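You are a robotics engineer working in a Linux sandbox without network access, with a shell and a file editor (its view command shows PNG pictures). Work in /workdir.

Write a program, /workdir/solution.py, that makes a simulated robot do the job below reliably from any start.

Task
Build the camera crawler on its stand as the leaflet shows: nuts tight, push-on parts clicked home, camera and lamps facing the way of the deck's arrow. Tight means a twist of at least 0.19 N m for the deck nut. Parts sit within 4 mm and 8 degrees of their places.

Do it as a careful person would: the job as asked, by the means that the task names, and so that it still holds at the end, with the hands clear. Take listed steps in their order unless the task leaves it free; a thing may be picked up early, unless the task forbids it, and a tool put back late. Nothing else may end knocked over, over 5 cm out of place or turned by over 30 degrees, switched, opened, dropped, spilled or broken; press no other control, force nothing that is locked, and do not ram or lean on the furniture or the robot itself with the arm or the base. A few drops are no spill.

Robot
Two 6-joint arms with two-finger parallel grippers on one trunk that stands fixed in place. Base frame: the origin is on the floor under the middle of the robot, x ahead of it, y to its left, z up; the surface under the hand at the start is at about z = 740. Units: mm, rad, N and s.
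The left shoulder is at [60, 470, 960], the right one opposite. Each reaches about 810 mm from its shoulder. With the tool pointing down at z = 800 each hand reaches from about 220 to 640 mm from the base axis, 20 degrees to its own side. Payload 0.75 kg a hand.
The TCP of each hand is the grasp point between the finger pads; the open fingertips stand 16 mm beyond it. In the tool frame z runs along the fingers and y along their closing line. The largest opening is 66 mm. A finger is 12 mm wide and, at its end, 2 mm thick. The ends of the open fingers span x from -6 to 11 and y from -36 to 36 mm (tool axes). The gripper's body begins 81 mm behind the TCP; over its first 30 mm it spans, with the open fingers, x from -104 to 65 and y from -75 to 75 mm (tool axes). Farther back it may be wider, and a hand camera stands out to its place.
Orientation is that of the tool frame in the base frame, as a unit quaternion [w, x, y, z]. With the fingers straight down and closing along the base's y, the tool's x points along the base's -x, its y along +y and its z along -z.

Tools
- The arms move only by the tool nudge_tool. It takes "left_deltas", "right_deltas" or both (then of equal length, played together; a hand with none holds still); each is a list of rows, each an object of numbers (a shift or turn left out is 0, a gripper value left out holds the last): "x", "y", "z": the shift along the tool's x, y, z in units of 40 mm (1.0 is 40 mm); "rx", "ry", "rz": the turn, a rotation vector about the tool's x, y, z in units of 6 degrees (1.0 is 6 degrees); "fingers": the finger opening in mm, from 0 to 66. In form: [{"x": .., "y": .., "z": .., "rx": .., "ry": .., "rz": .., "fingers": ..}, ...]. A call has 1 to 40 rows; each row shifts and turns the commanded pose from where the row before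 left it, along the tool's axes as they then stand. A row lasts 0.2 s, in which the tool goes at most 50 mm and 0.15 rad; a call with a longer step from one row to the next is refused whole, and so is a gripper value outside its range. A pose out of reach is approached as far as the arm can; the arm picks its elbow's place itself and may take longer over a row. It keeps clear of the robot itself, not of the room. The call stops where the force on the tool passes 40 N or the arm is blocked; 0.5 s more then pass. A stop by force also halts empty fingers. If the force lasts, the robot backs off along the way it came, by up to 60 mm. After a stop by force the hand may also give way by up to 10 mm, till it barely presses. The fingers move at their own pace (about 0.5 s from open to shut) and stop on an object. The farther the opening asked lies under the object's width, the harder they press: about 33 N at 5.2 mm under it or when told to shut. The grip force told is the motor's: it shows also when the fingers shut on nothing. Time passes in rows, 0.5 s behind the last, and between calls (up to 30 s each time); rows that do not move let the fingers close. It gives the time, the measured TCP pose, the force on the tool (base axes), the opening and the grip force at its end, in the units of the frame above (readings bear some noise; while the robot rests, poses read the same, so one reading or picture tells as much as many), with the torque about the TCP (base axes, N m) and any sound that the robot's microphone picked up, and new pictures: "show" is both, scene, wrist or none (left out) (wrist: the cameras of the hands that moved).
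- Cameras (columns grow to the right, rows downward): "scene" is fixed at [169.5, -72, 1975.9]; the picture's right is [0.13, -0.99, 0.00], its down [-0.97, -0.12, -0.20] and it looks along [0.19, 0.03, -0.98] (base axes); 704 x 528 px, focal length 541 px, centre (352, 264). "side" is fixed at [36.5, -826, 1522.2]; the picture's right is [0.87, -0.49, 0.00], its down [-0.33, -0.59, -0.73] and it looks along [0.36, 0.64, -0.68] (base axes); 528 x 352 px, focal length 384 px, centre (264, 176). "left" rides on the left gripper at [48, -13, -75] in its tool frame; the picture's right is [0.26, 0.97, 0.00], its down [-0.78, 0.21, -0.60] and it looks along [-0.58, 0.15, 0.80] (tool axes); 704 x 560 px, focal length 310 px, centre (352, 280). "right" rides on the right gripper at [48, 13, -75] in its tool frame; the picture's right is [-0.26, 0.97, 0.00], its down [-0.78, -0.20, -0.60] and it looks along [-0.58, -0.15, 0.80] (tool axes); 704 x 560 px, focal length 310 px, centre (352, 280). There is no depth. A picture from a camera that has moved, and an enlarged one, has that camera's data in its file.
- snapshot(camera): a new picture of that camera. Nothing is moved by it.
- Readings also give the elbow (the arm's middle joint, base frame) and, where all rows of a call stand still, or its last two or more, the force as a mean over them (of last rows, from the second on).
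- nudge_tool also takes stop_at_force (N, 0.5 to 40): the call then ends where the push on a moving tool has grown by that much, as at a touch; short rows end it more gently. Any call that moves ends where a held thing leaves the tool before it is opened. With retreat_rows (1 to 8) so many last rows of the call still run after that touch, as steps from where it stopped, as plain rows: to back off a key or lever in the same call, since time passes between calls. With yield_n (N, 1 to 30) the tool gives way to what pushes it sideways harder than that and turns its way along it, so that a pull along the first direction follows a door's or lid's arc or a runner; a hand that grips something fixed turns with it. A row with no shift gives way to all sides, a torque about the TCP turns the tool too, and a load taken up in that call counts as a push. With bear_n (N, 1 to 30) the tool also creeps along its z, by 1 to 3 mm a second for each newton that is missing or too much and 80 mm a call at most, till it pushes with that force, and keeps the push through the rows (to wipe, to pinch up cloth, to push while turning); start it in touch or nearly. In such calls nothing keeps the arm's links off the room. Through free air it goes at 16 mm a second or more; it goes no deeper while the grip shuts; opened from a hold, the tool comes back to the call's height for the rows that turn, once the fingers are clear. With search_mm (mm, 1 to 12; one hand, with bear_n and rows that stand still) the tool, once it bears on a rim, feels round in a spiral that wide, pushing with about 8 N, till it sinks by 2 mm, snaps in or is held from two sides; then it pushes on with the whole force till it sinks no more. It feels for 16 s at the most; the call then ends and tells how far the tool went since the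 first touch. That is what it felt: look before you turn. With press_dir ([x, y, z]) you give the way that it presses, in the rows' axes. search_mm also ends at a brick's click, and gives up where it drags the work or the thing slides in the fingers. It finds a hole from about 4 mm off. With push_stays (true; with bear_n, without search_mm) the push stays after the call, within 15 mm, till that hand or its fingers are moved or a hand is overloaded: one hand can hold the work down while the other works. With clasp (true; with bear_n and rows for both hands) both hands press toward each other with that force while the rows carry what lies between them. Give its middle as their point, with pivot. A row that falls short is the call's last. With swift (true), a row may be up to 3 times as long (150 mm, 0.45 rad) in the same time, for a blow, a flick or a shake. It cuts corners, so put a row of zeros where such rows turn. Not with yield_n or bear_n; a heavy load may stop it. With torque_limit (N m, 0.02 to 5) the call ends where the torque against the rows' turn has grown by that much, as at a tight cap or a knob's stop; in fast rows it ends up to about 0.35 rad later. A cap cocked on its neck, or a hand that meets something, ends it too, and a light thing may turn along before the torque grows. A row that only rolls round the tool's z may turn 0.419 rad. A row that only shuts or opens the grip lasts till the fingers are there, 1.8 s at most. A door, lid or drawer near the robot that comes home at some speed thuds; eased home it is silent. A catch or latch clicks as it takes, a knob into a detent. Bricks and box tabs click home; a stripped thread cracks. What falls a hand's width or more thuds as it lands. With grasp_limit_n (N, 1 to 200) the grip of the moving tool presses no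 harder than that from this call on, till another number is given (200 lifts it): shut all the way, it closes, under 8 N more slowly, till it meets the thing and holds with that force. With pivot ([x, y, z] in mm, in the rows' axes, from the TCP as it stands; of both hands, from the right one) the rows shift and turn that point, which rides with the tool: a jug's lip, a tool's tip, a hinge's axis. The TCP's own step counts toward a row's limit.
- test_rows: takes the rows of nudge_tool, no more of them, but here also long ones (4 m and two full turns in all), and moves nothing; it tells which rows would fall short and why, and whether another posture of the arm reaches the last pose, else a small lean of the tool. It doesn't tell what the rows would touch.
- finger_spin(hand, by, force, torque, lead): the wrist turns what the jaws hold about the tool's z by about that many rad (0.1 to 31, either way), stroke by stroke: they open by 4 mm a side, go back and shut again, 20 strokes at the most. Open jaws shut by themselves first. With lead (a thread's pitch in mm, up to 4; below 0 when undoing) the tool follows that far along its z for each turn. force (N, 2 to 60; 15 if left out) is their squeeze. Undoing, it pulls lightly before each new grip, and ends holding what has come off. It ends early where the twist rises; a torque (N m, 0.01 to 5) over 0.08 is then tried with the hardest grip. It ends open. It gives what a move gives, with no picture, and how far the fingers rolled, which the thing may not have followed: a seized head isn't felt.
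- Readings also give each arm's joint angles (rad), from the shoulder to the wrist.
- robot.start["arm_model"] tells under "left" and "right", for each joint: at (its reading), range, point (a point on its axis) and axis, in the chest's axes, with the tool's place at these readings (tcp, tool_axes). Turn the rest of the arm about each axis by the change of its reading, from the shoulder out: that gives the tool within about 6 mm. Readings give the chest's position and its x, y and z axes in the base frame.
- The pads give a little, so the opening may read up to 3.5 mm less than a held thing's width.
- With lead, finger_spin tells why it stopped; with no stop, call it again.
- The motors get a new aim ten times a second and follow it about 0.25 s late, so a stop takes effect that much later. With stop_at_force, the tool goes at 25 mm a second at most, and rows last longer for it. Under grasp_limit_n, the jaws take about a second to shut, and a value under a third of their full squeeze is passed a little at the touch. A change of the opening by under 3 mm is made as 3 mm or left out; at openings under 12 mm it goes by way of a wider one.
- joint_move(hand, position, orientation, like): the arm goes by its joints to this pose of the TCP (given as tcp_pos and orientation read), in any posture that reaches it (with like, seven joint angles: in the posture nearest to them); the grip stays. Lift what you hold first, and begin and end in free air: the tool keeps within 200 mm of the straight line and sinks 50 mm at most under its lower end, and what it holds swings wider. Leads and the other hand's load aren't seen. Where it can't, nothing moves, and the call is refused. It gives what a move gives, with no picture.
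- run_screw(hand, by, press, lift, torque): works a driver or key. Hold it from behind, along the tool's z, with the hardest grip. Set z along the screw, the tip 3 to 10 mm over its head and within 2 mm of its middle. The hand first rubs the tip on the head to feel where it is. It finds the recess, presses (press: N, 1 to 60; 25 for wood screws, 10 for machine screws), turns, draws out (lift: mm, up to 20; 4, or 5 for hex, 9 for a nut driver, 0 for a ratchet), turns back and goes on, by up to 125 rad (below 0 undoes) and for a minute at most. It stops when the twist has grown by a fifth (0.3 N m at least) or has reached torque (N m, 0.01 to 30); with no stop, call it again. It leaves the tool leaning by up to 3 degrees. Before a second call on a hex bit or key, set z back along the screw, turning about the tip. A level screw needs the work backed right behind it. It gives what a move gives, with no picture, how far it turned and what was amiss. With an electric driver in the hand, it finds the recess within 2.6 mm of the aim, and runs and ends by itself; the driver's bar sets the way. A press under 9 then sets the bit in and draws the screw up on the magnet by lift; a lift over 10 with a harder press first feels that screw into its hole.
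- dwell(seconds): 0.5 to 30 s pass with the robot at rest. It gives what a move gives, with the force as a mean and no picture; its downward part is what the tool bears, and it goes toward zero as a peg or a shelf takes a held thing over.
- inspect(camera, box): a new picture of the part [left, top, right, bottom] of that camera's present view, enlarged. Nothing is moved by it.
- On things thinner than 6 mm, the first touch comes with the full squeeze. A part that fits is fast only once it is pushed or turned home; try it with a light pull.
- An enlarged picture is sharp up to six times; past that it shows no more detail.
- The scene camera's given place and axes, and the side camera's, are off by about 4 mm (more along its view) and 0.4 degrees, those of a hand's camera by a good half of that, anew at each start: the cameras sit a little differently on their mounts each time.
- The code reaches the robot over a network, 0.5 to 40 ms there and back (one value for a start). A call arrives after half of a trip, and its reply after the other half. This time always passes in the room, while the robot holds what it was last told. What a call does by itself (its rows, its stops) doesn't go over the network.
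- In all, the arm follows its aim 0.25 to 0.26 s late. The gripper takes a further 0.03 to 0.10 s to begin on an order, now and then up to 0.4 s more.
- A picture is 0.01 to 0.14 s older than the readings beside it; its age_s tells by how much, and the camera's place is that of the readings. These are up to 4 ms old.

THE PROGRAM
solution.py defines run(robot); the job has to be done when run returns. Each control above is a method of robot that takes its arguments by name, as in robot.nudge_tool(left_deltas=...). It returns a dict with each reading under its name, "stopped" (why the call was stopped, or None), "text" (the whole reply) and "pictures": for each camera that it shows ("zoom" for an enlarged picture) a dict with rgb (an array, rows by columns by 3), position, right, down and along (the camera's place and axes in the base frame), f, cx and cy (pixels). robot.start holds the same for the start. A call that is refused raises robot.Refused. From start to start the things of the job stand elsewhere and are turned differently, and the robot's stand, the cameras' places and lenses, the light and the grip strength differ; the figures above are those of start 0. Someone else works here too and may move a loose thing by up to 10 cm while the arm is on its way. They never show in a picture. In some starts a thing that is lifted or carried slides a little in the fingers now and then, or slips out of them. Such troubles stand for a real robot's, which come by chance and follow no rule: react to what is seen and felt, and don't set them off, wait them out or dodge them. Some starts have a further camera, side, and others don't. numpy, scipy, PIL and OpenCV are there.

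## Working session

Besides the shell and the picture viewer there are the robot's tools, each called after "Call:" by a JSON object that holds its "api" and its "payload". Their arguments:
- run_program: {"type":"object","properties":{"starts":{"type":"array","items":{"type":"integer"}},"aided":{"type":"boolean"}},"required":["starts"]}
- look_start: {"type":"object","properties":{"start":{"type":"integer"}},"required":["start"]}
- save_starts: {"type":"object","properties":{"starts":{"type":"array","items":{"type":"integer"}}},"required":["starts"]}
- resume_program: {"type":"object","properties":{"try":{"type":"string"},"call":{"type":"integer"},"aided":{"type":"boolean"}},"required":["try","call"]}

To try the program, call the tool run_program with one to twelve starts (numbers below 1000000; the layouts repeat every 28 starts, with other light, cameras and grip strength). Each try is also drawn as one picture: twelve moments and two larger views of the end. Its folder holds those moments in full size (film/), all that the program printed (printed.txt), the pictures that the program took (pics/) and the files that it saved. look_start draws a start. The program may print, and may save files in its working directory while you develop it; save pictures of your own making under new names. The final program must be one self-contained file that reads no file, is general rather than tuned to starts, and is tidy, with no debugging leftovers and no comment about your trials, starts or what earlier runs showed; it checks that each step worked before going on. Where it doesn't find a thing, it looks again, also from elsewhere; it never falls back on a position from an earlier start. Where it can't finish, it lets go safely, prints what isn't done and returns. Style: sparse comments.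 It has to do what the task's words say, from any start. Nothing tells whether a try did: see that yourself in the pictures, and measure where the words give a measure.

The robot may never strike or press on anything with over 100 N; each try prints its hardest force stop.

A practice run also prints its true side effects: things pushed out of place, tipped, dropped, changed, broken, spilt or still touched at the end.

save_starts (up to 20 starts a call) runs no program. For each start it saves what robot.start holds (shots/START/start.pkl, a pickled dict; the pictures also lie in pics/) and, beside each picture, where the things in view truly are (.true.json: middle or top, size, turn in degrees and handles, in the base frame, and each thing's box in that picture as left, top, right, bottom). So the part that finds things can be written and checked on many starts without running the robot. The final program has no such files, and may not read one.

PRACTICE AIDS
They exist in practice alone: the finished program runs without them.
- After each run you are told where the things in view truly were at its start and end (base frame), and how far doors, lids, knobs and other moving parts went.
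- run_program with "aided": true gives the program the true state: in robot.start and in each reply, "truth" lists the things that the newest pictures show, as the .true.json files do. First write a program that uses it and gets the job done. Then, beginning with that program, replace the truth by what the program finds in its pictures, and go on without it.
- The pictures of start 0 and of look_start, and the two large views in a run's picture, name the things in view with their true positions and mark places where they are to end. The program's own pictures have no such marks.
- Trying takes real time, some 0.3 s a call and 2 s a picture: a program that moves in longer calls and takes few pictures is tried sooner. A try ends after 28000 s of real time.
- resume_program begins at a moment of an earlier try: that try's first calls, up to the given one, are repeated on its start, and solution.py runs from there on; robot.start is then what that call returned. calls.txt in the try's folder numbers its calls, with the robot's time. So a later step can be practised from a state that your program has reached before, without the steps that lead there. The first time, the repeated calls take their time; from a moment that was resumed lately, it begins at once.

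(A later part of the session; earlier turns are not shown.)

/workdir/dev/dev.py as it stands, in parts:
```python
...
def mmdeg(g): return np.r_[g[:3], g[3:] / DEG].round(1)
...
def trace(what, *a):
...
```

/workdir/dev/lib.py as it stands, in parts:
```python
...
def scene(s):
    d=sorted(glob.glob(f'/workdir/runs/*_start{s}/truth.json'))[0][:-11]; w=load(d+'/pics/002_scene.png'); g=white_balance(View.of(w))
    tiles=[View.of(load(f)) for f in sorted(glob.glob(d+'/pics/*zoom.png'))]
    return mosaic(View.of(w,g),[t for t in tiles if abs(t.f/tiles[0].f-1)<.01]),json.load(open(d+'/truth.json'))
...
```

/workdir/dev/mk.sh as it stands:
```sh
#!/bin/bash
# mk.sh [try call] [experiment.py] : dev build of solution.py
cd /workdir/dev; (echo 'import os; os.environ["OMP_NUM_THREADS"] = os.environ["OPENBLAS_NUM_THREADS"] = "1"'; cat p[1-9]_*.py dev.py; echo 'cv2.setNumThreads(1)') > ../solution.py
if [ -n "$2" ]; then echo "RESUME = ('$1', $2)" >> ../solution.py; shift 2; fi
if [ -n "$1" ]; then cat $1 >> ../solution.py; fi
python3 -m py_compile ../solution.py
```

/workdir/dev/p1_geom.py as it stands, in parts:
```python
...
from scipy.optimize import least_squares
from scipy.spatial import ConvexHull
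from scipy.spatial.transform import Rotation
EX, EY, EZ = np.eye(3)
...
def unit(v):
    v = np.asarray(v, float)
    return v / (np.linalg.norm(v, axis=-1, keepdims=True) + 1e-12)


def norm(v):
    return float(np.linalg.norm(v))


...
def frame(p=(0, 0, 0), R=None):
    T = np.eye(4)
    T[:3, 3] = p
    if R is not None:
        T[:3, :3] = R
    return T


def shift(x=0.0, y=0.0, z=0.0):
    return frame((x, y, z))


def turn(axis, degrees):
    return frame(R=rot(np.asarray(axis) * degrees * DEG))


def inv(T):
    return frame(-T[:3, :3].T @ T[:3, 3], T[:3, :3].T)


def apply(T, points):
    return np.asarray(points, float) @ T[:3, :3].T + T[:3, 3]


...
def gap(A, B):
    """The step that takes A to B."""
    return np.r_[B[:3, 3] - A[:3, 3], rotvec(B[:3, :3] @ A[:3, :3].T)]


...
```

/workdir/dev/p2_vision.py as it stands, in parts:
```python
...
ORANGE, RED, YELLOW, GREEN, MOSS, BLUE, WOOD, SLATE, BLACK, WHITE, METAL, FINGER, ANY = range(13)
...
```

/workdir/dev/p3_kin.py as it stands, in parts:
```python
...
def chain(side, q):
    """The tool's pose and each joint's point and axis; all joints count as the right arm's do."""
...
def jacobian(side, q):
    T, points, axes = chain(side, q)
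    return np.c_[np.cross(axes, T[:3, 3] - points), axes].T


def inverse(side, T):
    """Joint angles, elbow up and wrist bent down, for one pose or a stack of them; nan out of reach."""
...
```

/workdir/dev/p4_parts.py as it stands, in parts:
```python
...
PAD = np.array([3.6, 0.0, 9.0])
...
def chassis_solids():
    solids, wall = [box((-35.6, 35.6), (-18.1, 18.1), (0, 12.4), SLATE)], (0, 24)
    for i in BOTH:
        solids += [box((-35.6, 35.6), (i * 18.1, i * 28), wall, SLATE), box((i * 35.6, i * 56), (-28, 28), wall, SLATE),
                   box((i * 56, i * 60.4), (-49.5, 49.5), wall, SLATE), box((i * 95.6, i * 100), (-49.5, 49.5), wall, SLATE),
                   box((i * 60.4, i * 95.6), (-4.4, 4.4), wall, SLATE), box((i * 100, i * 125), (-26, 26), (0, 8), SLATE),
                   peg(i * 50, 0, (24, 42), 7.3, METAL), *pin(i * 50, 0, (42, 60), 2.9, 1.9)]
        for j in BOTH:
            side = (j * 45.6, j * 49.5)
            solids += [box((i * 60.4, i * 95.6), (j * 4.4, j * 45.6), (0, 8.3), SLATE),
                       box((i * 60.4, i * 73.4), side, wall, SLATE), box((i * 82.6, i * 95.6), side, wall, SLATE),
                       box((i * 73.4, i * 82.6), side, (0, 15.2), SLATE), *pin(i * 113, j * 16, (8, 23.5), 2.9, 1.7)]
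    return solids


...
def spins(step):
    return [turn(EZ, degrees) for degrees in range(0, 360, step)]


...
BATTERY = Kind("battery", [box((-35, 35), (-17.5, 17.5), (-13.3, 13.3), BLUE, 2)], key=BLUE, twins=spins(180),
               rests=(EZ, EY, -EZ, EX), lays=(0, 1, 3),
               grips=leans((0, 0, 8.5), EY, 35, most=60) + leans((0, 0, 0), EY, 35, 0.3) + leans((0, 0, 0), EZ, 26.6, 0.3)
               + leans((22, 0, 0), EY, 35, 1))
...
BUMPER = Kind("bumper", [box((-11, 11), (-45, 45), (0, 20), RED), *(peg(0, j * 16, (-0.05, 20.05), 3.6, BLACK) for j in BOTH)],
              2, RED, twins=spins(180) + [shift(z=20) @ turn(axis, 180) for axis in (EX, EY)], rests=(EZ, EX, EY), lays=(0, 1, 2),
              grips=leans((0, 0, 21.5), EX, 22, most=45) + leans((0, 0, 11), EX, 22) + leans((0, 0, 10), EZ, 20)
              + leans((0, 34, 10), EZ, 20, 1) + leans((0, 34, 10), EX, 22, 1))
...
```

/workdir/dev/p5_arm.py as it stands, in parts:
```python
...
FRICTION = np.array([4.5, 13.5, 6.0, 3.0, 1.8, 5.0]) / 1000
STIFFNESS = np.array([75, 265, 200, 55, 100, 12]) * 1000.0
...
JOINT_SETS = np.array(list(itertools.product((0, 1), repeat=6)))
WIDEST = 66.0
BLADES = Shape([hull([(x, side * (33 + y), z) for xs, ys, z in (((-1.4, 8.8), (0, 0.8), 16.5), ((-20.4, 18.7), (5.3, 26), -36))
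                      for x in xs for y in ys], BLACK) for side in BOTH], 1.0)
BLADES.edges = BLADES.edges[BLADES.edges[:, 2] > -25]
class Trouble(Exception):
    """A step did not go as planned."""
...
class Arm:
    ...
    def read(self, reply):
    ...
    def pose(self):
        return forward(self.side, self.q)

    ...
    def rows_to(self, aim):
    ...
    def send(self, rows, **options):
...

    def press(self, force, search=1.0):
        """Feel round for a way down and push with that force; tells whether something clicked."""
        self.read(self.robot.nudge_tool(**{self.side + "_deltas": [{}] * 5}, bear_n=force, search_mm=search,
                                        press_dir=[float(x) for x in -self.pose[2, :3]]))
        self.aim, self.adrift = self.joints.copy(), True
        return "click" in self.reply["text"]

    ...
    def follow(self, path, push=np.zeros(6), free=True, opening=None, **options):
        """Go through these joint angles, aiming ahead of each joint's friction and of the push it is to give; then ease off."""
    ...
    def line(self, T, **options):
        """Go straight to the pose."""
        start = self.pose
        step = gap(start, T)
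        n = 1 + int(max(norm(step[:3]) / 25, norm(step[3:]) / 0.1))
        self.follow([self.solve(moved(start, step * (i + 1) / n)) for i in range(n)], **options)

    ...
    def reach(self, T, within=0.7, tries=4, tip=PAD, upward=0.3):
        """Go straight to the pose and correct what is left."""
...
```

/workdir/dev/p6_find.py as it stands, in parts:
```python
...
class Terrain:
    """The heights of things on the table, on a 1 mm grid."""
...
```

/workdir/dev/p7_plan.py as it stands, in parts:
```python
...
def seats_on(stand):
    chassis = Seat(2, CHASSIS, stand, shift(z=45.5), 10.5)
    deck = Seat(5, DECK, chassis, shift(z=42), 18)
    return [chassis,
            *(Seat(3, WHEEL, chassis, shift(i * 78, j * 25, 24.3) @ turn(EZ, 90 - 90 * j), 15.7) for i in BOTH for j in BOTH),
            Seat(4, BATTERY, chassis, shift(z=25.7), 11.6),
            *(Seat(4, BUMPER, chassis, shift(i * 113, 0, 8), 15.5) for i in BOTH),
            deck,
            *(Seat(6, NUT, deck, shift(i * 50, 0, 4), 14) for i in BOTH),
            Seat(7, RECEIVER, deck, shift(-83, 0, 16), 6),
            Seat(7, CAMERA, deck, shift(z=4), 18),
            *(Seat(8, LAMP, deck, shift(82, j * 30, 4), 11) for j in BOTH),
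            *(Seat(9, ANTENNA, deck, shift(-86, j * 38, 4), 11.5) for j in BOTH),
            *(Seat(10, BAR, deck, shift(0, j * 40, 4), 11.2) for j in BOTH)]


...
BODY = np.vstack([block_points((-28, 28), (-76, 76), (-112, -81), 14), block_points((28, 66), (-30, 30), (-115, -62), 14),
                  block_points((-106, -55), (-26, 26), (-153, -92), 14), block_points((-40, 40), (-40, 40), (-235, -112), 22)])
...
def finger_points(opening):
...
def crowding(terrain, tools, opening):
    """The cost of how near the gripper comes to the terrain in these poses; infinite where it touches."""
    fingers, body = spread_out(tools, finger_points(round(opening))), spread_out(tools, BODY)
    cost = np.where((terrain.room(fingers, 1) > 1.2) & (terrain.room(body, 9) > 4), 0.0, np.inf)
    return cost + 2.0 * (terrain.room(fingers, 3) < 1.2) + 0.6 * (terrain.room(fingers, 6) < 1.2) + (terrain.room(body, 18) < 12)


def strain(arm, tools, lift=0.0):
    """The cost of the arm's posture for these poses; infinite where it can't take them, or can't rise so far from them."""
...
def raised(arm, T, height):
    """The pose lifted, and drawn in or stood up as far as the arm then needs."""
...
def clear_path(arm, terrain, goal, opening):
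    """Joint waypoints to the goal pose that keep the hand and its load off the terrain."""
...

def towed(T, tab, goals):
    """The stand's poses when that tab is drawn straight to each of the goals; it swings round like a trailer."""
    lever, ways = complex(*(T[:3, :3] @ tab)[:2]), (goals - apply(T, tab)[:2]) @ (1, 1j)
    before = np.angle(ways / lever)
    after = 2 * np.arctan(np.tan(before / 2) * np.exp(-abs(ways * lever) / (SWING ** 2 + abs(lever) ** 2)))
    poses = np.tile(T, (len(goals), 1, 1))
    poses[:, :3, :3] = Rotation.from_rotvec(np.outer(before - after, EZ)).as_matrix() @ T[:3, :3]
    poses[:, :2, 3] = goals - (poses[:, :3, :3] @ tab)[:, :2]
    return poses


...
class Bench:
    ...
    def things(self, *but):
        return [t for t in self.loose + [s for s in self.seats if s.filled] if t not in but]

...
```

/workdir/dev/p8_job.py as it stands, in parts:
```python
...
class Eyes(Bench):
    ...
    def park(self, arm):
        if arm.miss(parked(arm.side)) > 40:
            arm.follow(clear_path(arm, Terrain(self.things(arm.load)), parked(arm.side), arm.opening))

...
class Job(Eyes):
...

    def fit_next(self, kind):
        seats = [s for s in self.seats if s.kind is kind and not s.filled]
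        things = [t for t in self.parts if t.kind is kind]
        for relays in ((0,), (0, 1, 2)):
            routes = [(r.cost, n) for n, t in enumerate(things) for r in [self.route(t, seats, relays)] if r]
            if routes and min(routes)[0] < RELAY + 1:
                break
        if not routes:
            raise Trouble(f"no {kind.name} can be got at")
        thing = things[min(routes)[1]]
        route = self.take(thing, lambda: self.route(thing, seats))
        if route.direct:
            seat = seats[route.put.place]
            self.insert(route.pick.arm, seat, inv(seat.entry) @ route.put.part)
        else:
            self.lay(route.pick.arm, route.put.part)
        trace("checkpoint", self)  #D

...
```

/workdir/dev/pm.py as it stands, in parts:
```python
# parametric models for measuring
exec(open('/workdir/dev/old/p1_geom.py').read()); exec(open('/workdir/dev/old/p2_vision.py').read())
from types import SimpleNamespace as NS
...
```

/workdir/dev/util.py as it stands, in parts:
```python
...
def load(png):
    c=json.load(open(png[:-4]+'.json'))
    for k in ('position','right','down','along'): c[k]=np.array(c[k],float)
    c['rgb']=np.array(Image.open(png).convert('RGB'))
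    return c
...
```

```bash
cd /workdir/runs; grep -i "TEXT" 029_start12/log.txt | grep -v "went since the first touch: [^|]*\(| stopped in row 5[^|]*\)\?$" | cut -c1-420; grep -il "click\|thud\|sound\|heard" */log.txt */printed.txt; grep "say \(spun\|searched deck\|hover deck\|pressed deck\)" 029_start12/log.txt | cut -c1-200;  python3 -c "
import json,glob
seen=set()
for t in json.load(open(glob.glob('../shots/12/pics/*scene.true.json')[0]))['things']:
    if t['name'] not in seen: print(t['name'],t['size'],t['foot_top_z'],{k:v for k,v in t.items() if k not in ('name','size','foot_top_z','centre','yaw','tilt','box')}); seen.add(t['name'])"
```

```text
[660] TEXT finger_spin fingers rolled: 2.845 | strokes: 5 | stopped: the arm has no room for the strokes
[697] TEXT finger_spin fingers rolled: 2.618 | strokes: 2 | stopped: the grip shut on nothing
[770] TEXT nudge_tool stopped in row 4 (right hand): the force on the tool passed its limit at 40 N  CMD=MEAS
[598] say hover deck [ 1.4 -1.5 28.6 -0.4 -0.7  0. ] F [-3.1  6.   2.7] w 29.90 t 1229
[599] say searched deck [ 3.3 -1.4 26.7 -1.4 -1.4 -0.8] F [  6.4 -11.    9.3] w 29.90 t 1246
[607] say searched deck [ 1.4 -1.1 26.2 -0.5 -0.4 -1.5] F [-8.1 13.7  9.3] w 29.90 t 1271
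[616] say searched deck [-1.8  0.2 25.8  0.2  0.4  0.1] F [ 1.  -2.2  8.1] w 29.90 t 1296
[624] say pressed deck [-0.8 -0.8 25.5 -0.2  0.2 -0.1] F [  5.9 -12.1  10.3] w 29.90 t 1320
[658] say hover deck nut [-0.   0.2 21.1  0.  -0.3  0.2] F [5.8 9.7 3.4] w 22.20 t 1366
[659] say searched deck nut [ 3.   2.5 20.8  1.6 -1.7 -1.1] F [ 6.2  7.1 10.5] w 22.10 t 1383
[660] say spun deck nut [ -7.8   6.2  21.    2.5  -3.1 177.7] F [-4.7 -5.6 -0.7] w 24.30 t 1421
[695] say hover deck nut [ 2.2 -0.2 21.4  0.6 -0.1 -0.3] F [-0.8 -2.   2.6] w 22.10 t 1469
[696] say searched deck nut [-0.2  4.7 16.3  1.4 -1.4 -0.8] F [11.5 14.2  9.7] w 22.10 t 1486
[697] say spun deck nut [  -2.   -24.1   11.5    1.9    1.8 -175.6] F [5.9 5.4 2.6] w 0.70 t 1508
work stand [170.0, 96.0, 56.0] [740.0, 796.0] {}
crawler chassis [250.0, 99.0, 61.0] [749.0, 810.0] {}
drive wheel unit [76.0, 72.0, 76.0] [749.0, 825.0] {}
battery pack [70.0, 35.0, 27.0] [749.0, 776.0] {}
crawler bumper [22.0, 90.0, 20.0] [740.0, 760.0] {}
crawler deck [200.0, 96.0, 22.0] [758.0, 780.0] {}
roll bar [90.0, 14.0, 99.0] [749.0, 848.0] {}
radio receiver [24.0, 40.0, 24.0] [740.0, 764.0] {}
mast camera [60.0, 40.0, 82.0] [728.0, 789.0] {}
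deck nut [25.0, 25.0, 25.0] [740.0, 765.0] {}
```

View /workdir/runs/029_start12/film.png

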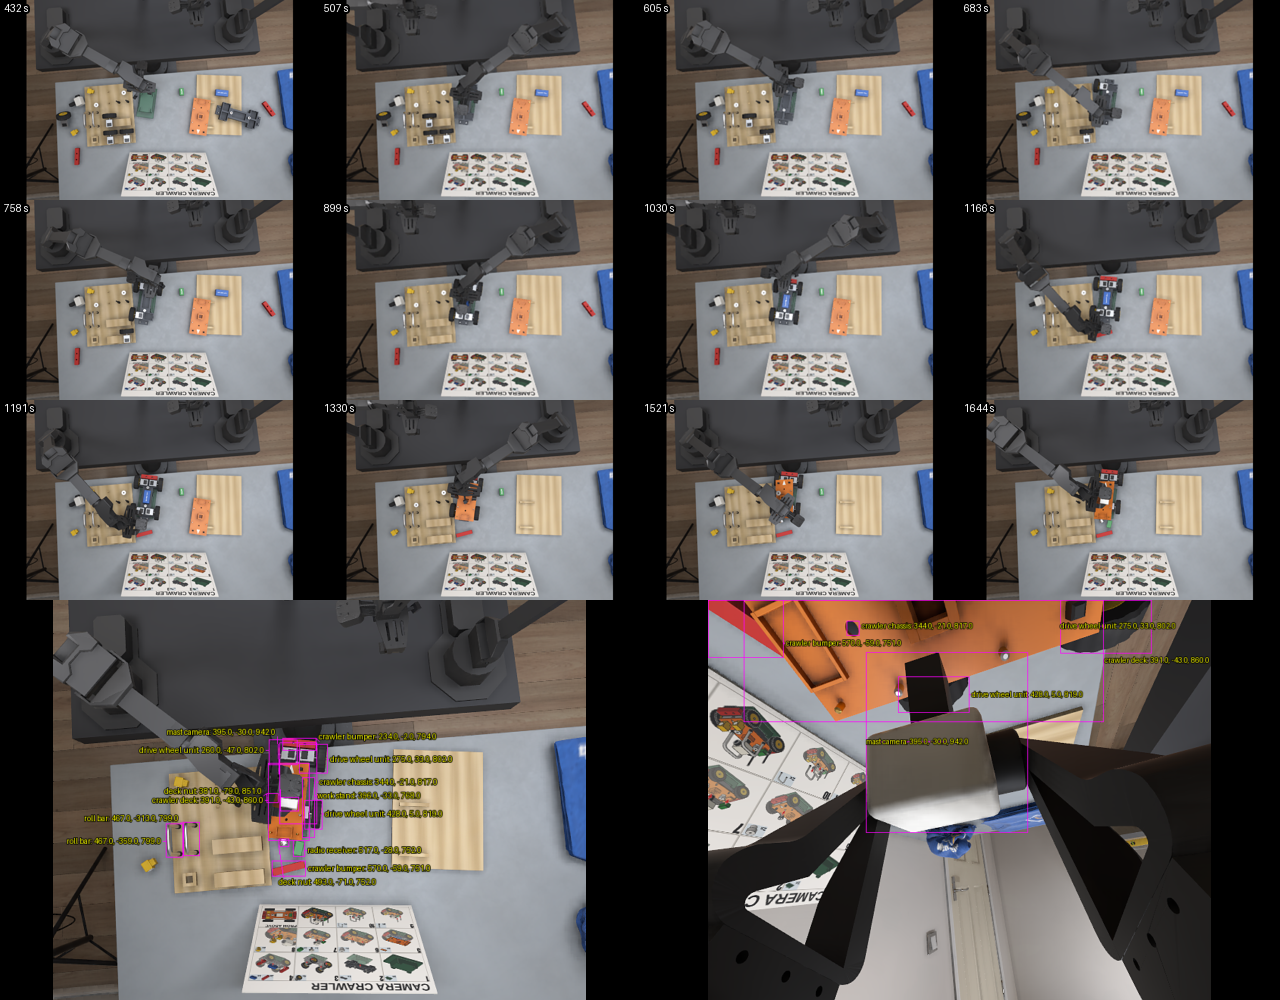

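```bash
cd /workdir/dev
python3 - <<'E'
s=open('p5_arm.py').read()
s=s.replace('''    def press(self, force, search=1.0):
        """Feel round for a way down and push with that force; tells whether something clicked."""
''','''    def push(self, force, tip=PAD):
        """Push straight down at the tip, a point in the tool's frame; tells whether something clicked."""
        down = -force * EZ
        torque = jacobian(self.side, self.q).T @ np.r_[down, np.cross(self.pose[:3, :3] @ tip, down)]
        ahead = torque / STIFFNESS
        self.send(self.rows_to(self.joints + self.bias + ahead + np.clip(ahead, -FRICTION, FRICTION)) + [{}] * 3)
        return "click" in self.reply["text"]

    def feel(self, force, search):
        """Feel round for a way down and push with that force; tells whether something clicked."""
''')
s=s.replace('''WIDEST = 66.0
''','''WIDEST = 66.0
TIP = np.array([3.6, 0.0, 16.5])
''')
open('p5_arm.py','w').write(s)

s=open('p4_parts.py').read()
s=s.replace("(0, 12.4), SLATE","(0, 14), SLATE")
open('p4_parts.py','w').write(s)

s=open('p7_plan.py').read()
s=s.replace("stand, shift(z=45.5), 10.5)","stand, shift(z=46), 10)").replace("shift(z=25.7), 11.6)","shift(z=27.4), 10)")
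s=s.replace('''def towed(T, tab''','''def pokes(arm, terrain, point, most):
    """Poses with the shut fingertips on the point, leaning by up to most degrees, and their costs; best first."""
    leaning = [np.eye(4)] + [S @ turn(EY, a) @ inv(S) for a in range(10, most + 1, 10) for S in spins(30)]
    tools = np.array([frame(point) @ L @ turn(EY, 180) @ S @ frame(-TIP) for L in leaning for S in spins(30)])
    costs = strain(arm, tools, 30)
    tools, costs = tools[np.isfinite(costs)], costs[np.isfinite(costs)]
    costs += crowding(terrain, shift(z=8) @ tools, 0)
    order = np.argsort(costs)[:np.isfinite(costs).sum()]
    return tools[order], costs[order]


def arm_points(side, q):
    T, joints, _ = chain(side, q)
    forearm = np.linspace(joints[2], joints[3], 8)[:, None] + 45 * np.vstack([np.eye(3), -np.eye(3)])
    return np.vstack([apply(T, np.vstack([finger_points(0)[::9], BODY[::3]])), forearm.reshape(-1, 3)])


def poke_pair(arms, terrain, press, hold):
    """The arms and poses with which one hand presses on a point while the other bears on a second one, clear of each other."""
    best = (np.inf, None)
    for presser, holder in (arms, arms[::-1]):
        (first, a), (second, b) = pokes(presser, terrain, press, 30), pokes(holder, terrain, hold, 60)
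        costs = a[:, None] + 0.4 * b
        trees = lru_cache(None)(lambda i: cKDTree(arm_points(presser.side, inverse(presser.side, first[i]))))
        clouds = lru_cache(None)(lambda j: arm_points(holder.side, inverse(holder.side, second[j])))
        costs += 1000 * (np.linalg.norm((first @ (0, 0, -130, 1))[:, None] - second @ (0, 0, -130, 1), axis=2) < 190)
        for i, j in zip(*np.unravel_index(np.argsort(costs, None)[:3000], costs.shape)):
            if costs[i, j] < min(best[0], 1000) and np.isinf(trees(i).query(clouds(j), distance_upper_bound=55)[0]).all():
                best = costs[i, j], (presser, first[i], holder, second[j])
    return best[1]


def towed(T, tab''')
open('p7_plan.py','w').write(s)
s=open('p1_geom.py').read()
s=s.replace("import ConvexHull","import ConvexHull, cKDTree")
open('p1_geom.py','w').write(s)

s=open('p8_job.py').read()
s=s.replace('''    def fit_next(self''','''    def touch(self, arm, tool):
        """Set the shut fingertips down at that pose."""
        arm.follow(clear_path(arm, Terrain(self.things()), raised(arm, tool, 30), 0), opening=0)
        arm.reach(shift(z=9) @ tool, 1.5, 2)
        arm.line(shift(z=-3) @ tool, free=False)
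        trace("say", "touch", mmdeg(gap(tool, arm.pose)), arm.force)  #D

    def press_bumper(self, seat):
        battery = next(s for s in self.seats if s.kind is BATTERY)
        hold = apply(battery.T, (0, 0, 13.4)) - 22 * unit((seat.middle - battery.middle) * (1, 1, 0))
        pair = poke_pair(self.arms, Terrain(self.things()), apply(seat.T, (0, 0, 22)), hold)
        if pair is None:
            raise Trouble("the bumper can't be pressed with the chassis held")
        presser, pressing, holder, holding = pair
        trace("say", "pair", presser.side, pressing[:3, 2], holding[:3, 2])  #D
        self.park(presser)
        self.touch(holder, holding)
        holder.push(20, TIP)
        trace("say", "hold", mmdeg(gap(holding, holder.pose)), holder.force)  #D
        self.touch(presser, pressing)
        for force in (8, 12, 16, 20, 24, 28):
            clicked = presser.push(force, TIP)
            trace("say", "push", force, mmdeg(gap(pressing, presser.pose)), presser.force)  #D
            trace("truth", seat)  #D
            if clicked:
                break
        for arm in (presser, holder):
            arm.line(shift(z=10) @ arm.pose, free=False)
            arm.line(raised(arm, arm.pose, 30))
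        self.park(holder)

    def fit_next(self''')
open('p8_job.py','w').write(s)
E
grep CHECKP ../runs/029_start12/log.txt | head -20 | tr '\n' ';' | cut -c1-900
cat > x.py <<'E'
def EXPERIMENT(job):
    arm = job.arms[0]; arm.line(raised(arm, arm.pose, 40))
    seat = next(s for s in job.seats if s.kind is BUMPER and s.filled)
    next(s for s in job.seats if s.kind is BATTERY).T[2, 3] += 2.2
    job.press_bumper(seat)
    trace("truth", seat)
E
./mk.sh 029_start12 0 x.py
```

```text
[240] CHECKPOINT 0 clock 474.2 real 19 cpu 2;[251] CHECKPOINT 1 clock 506.8 real 37 cpu 2;[294] CHECKPOINT 1 clock 569.5 real 67 cpu 7;[305] CHECKPOINT 2 clock 613.9 real 88 cpu 7;[329] CHECKPOINT 2 clock 647.5 real 105 cpu 8;[340] CHECKPOINT 3 clock 686.6 real 128 cpu 8;[362] CHECKPOINT 3 clock 718.5 real 145 cpu 10;[373] CHECKPOINT 4 clock 758.2 real 169 cpu 10;[392] CHECKPOINT 4 clock 787.4 real 182 cpu 12;[413] CHECKPOINT 4 clock 818.1 real 198 cpu 13;[424] CHECKPOINT 5 clock 853.3 real 220 cpu 13;[449] CHECKPOINT 5 clock 893.0 real 238 cpu 14;[477] CHECKPOINT 6 clock 976.9 real 291 cpu 15;[500] CHECKPOINT 6 clock 1012.3 real 309 cpu 16;[519] CHECKPOINT 7 clock 1063.7 real 337 cpu 17;[530] CHECKPOINT 7 clock 1101.6 real 360 cpu 17;[553] CHECKPOINT 7 clock 1137.1 real 378 cpu 18;[564] CHECKPOINT 8 clock 1157.2 real 388 cpu 18;[575] CHECKPOINT 8 clock 1191.0 real 409 cpu 18;[598] CHECK
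```

Call:
{"api": "resume_program", "payload": {"try": "029_start12", "call": 519, "aided": true}}

```text
start 12: the program ran to its end; ended at 1101 s after 26 calls; force stops 0; side effects: none; picture: runs/030_start12/film.png
truly, at the start (base frame, mm): work stand middle [515.0, 44.0, 768.0], turned 174.0 degrees; crawler chassis middle [512.0, 469.0, 779.0], turned -111.0 degrees; drive wheel unit middle [479.0, -151.0, 787.0], turned -90.0 degrees; drive wheel unit middle [479.0, -239.0, 787.0], turned -90.0 degrees; drive wheel unit middle [569.0, -151.0, 787.0], turned -90.0 degrees; drive wheel unit middle [569.0, -239.0, 787.0], turned -90.0 degrees; battery pack middle [356.0, 345.0, 762.0], turned -98.0 degrees; crawler bumper middle [325.0, 56.0, 750.0], turned 95.0 degrees; crawler bumper middle [660.0, -437.0, 750.0], turned 85.0 degrees; crawler deck middle [500.0, 257.0, 769.0], turned -13.0 degrees; roll bar middle [467.0, -313.0, 799.0], turned 0.0 degrees; roll bar middle [467.0, -359.0, 799.0], turned 0.0 degrees; radio receiver middle [352.0, 168.0, 752.0], turned -91.0 degrees; mast camera middle [360.0, -429.0, 759.0], turned -162.0 degrees; deck nut middle [313.0, 5.0, 752.0], turned 124.0 degrees; deck nut middle [388.0, -311.0, 761.0], turned 70.0 degrees
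truly, at the end (base frame, mm): work stand middle [396.0, -33.0, 768.0], turned 167.0 degrees; crawler chassis middle [396.0, -33.0, 816.0], turned 168.0 degrees; drive wheel unit middle [328.0, 24.0, 810.0], turned 168.0 degrees; drive wheel unit middle [463.0, -89.0, 810.0], turned -12.0 degrees; drive wheel unit middle [481.0, -9.0, 810.0], turned 168.0 degrees; drive wheel unit middle [311.0, -56.0, 810.0], turned -12.0 degrees; battery pack middle [395.0, -33.0, 813.0], turned -13.0 degrees; crawler bumper middle [285.0, -8.0, 806.0], turned -12.0 degrees; crawler bumper middle [660.0, -437.0, 750.0], turned 85.0 degrees; crawler deck middle [500.0, 257.0, 769.0], turned -13.0 degrees; roll bar middle [467.0, -313.0, 799.0], turned 0.0 degrees; roll bar middle [467.0, -359.0, 799.0], turned 0.0 degrees; radio receiver middle [352.0, 168.0, 752.0], turned -91.0 degrees; mast camera middle [360.0, -429.0, 758.0], turned -162.0 degrees; deck nut middle [333.0, -155.0, 761.0], turned 112.0 degrees; deck nut middle [388.0, -311.0, 761.0], turned 70.0 degrees
e 2200, in press_bumper
    self.park(holder)
    ~~~~~~~~~^^^^^^^^
  File "solution.py", line 1794, in park
    arm.follow(clear_path(arm, Terrain(self.things(arm.load)), parked(arm.side), arm.opening))
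    ~~~~~~~~~~^^^^^^^^^^^^^^^^^^^^^^^^^^^^^^^^^^^^^^^^^^^^^^^^^^^^^^^^^^^^^^^^^^^^^^^^^^^^^^^^
  File "solution.py", line 874, in follow
    self.send(rows, **options)
    ~~~~~~~~~^^^^^^^^^^^^^^^^^
  File "solution.py", line 829, in send
    raise Trouble(f"the {self.side} arm was stopped: {self.reply['stopped'] or 'out of reach'}")
<run_path>.Trouble: the right arm was stopped: out of reach

calls 545 real 285 cpu 2 filled 7
```

```bash
cd /workdir/runs; cut -c1-260 030_start12/log.txt | head -50; tail -2 029_start12/calls.txt; grep -n "^5[12][0-9] " 029_start12/calls.txt | head -12
```

```text
[520] say pair left [ 0.15 -0.09 -0.98] [-0.3   0.17 -0.94]
[524] say touch [ 1.  -0.5  1.6 -0.  -0.1  0.1] [0.2 0.2 3.5]
[525] say hold [ 1.  -0.7  1.2  0.1 -0.1  0. ] [-4.3 -3.1 21. ]
[528] say touch [ 2.2 -1.6  0.7 -0.2 -0.3 -0.2] [-0.2  5.8  1.9]
[529] say push 8 [ 2.3 -1.6  0.3 -0.1 -0.3 -0.2] [-0.7  2.8 13. ]
[530] truth [('stand', 396.0, -33.0, 167.0, 0, [740.0, 796.0]), ('chassis', 396.0, -33.0, 168.0, 0, [786.0, 847.0]), ('bumper', 286.0, -9.0, -12.0, 0, [796.0, 816.0])] model [289.2  -8.8 803.9] 168
[531] say push 12 [ 2.2 -1.4  0.3 -0.1 -0.3 -0.2] [ 1.2  0.  17.3]
[532] truth [('stand', 396.0, -33.0, 167.0, 0, [740.0, 796.0]), ('chassis', 396.0, -33.0, 168.0, 0, [786.0, 847.0]), ('bumper', 286.0, -9.0, -12.0, 0, [796.0, 816.0])] model [289.2  -8.8 803.9] 168
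[533] say push 16 [ 2.2 -1.3  0.3 -0.  -0.2 -0.3] [-2.6  5.5 19.5]
[534] truth [('stand', 396.0, -33.0, 167.0, 0, [740.0, 796.0]), ('chassis', 396.0, -33.0, 168.0, 0, [786.0, 847.0]), ('bumper', 286.0, -9.0, -12.0, 0, [796.0, 816.0])] model [289.2  -8.8 803.9] 168
[535] say push 20 [ 2.2 -1.4  0.1 -0.  -0.2 -0.3] [ 2.9 -5.3 25.3]
[536] truth [('stand', 396.0, -33.0, 167.0, 0, [740.0, 796.0]), ('chassis', 396.0, -33.0, 168.0, 0, [786.0, 847.0]), ('bumper', 286.0, -9.0, -12.0, 0, [796.0, 816.0])] model [289.2  -8.8 803.9] 168
[537] say push 24 [ 2.2 -1.3  0.1 -0.  -0.2 -0.3] [ 0.5 -0.5 27.8]
[538] truth [('stand', 396.0, -33.0, 167.0, 0, [740.0, 796.0]), ('chassis', 396.0, -33.0, 168.0, 0, [786.0, 847.0]), ('bumper', 286.0, -9.0, -12.0, 0, [795.0, 816.0])] model [289.2  -8.8 803.9] 168
[539] say push 28 [ 2.2 -1.3 -0.  -0.  -0.1 -0.1] [ 1.8 -3.7 33. ]
[540] truth [('stand', 396.0, -33.0, 167.0, 0, [740.0, 796.0]), ('chassis', 396.0, -33.0, 168.0, 0, [786.0, 847.0]), ('bumper', 286.0, -9.0, -12.0, 0, [795.0, 816.0])] model [289.2  -8.8 803.9] 168
[545] TEXT nudge_tool right hand out of reach, approached as far as the arm can: row 6 (row 6: the arm would meet the other arm; short by 3.0 mm and 0.017 rad)
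[545] Traceback (most recent call last):
  File "solution.py", line 2326, in run
    (EXPERIMENT or Job.build)(JOB)
    ~~~~~~~~~~~~~~~~~~~~~~~~~^^^^^
  File "solution.py", line 2336, in EXPERIMENT
    job.press_bumper(seat)
    ~~~~~~~~~~~~~~~~^^^^^^
  File "solution.py", line 2200, in press_bumper
    self.park(holder)
    ~~~~~~~~~^^^^^^^^
  File "solution.py", line 1794, in park
    arm.follow(clear_path(arm, Terrain(self.things(arm.load)), parked(arm.side), arm.opening))
    ~~~~~~~~~~^^^^^^^^^^^^^^^^^^^^^^^^^^^^^^^^^^^^^^^^^^^^^^^^^^^^^^^^^^^^^^^^^^^^^^^^^^^^^^^^
  File "solution.py", line 874, in follow
    self.send(rows, **options)
    ~~~~~~~~~^^^^^^^^^^^^^^^^^
  File "solution.py", line 829, in send
    raise Trouble(f"the {self.side} arm was stopped: {self.reply['stopped'] or 'out of reach'}")
<run_path>.Trouble: the right arm was stopped: out of reach

771 1643.8 s nudge_tool
772 1643.9 s inspect
510:510 1052.0 s nudge_tool
511:511 1053.3 s nudge_tool
512:512 1054.3 s nudge_tool
513:513 1055.7 s nudge_tool
514:514 1057.2 s nudge_tool
515:515 1058.5 s nudge_tool
516:516 1059.3 s joint_move
517:517 1060.8 s nudge_tool
518:518 1062.1 s nudge_tool
519:519 1063.7 s nudge_tool
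520:520 1079.8 s nudge_tool
521:521 1079.8 s snapshot
```

```bash
cd /workdir/dev; cat show.py; python3 show.py 029_start12 base,held,seated 440 510 420 4
```

```text
# show.py run [tags] [from] [to] [size] [cols]: overlay of the logged fits
from lib import *
R=None; src=open('/workdir/dev/dev.py').read(); exec(src[src.index('class Un'):src.index('def trace')])
def fits(run):
    f=open(glob.glob(f'/workdir/runs/{run}*/fits.pkl')[0],'rb'); out=[]
    while True:
        try: d=Un(f).load()
        except EOFError: return out
        d['view']=View(cv2.imdecode(d['jpg'],1),d['f'],*d['centre'],d['T']); out.append(d)
if __name__=='__main__':
    a=sys.argv[1:]+[None]*6; tags=(a[1] or 'all').split(','); lo,hi=int(a[2] or 0),int(a[3] or 99999); size=int(a[4] or 330); ims=[]
    for d in fits(a[0]):
        if ('all' in tags or d['tag'] in tags) and lo<=d['n']<=hi and d['view'].size[0]>8:
            ims.append(draw(d['view'],d['kind'].shape,d['found'].T,d['others'],pad=40,size=size,text=f"{d['n']} {d['tag']} {d['found'].score:.2f} {d['found'].count:.0f}"))
    print(len(ims)); save(tile(ims[:40],int(a[5] or 1500//size)))
14
```

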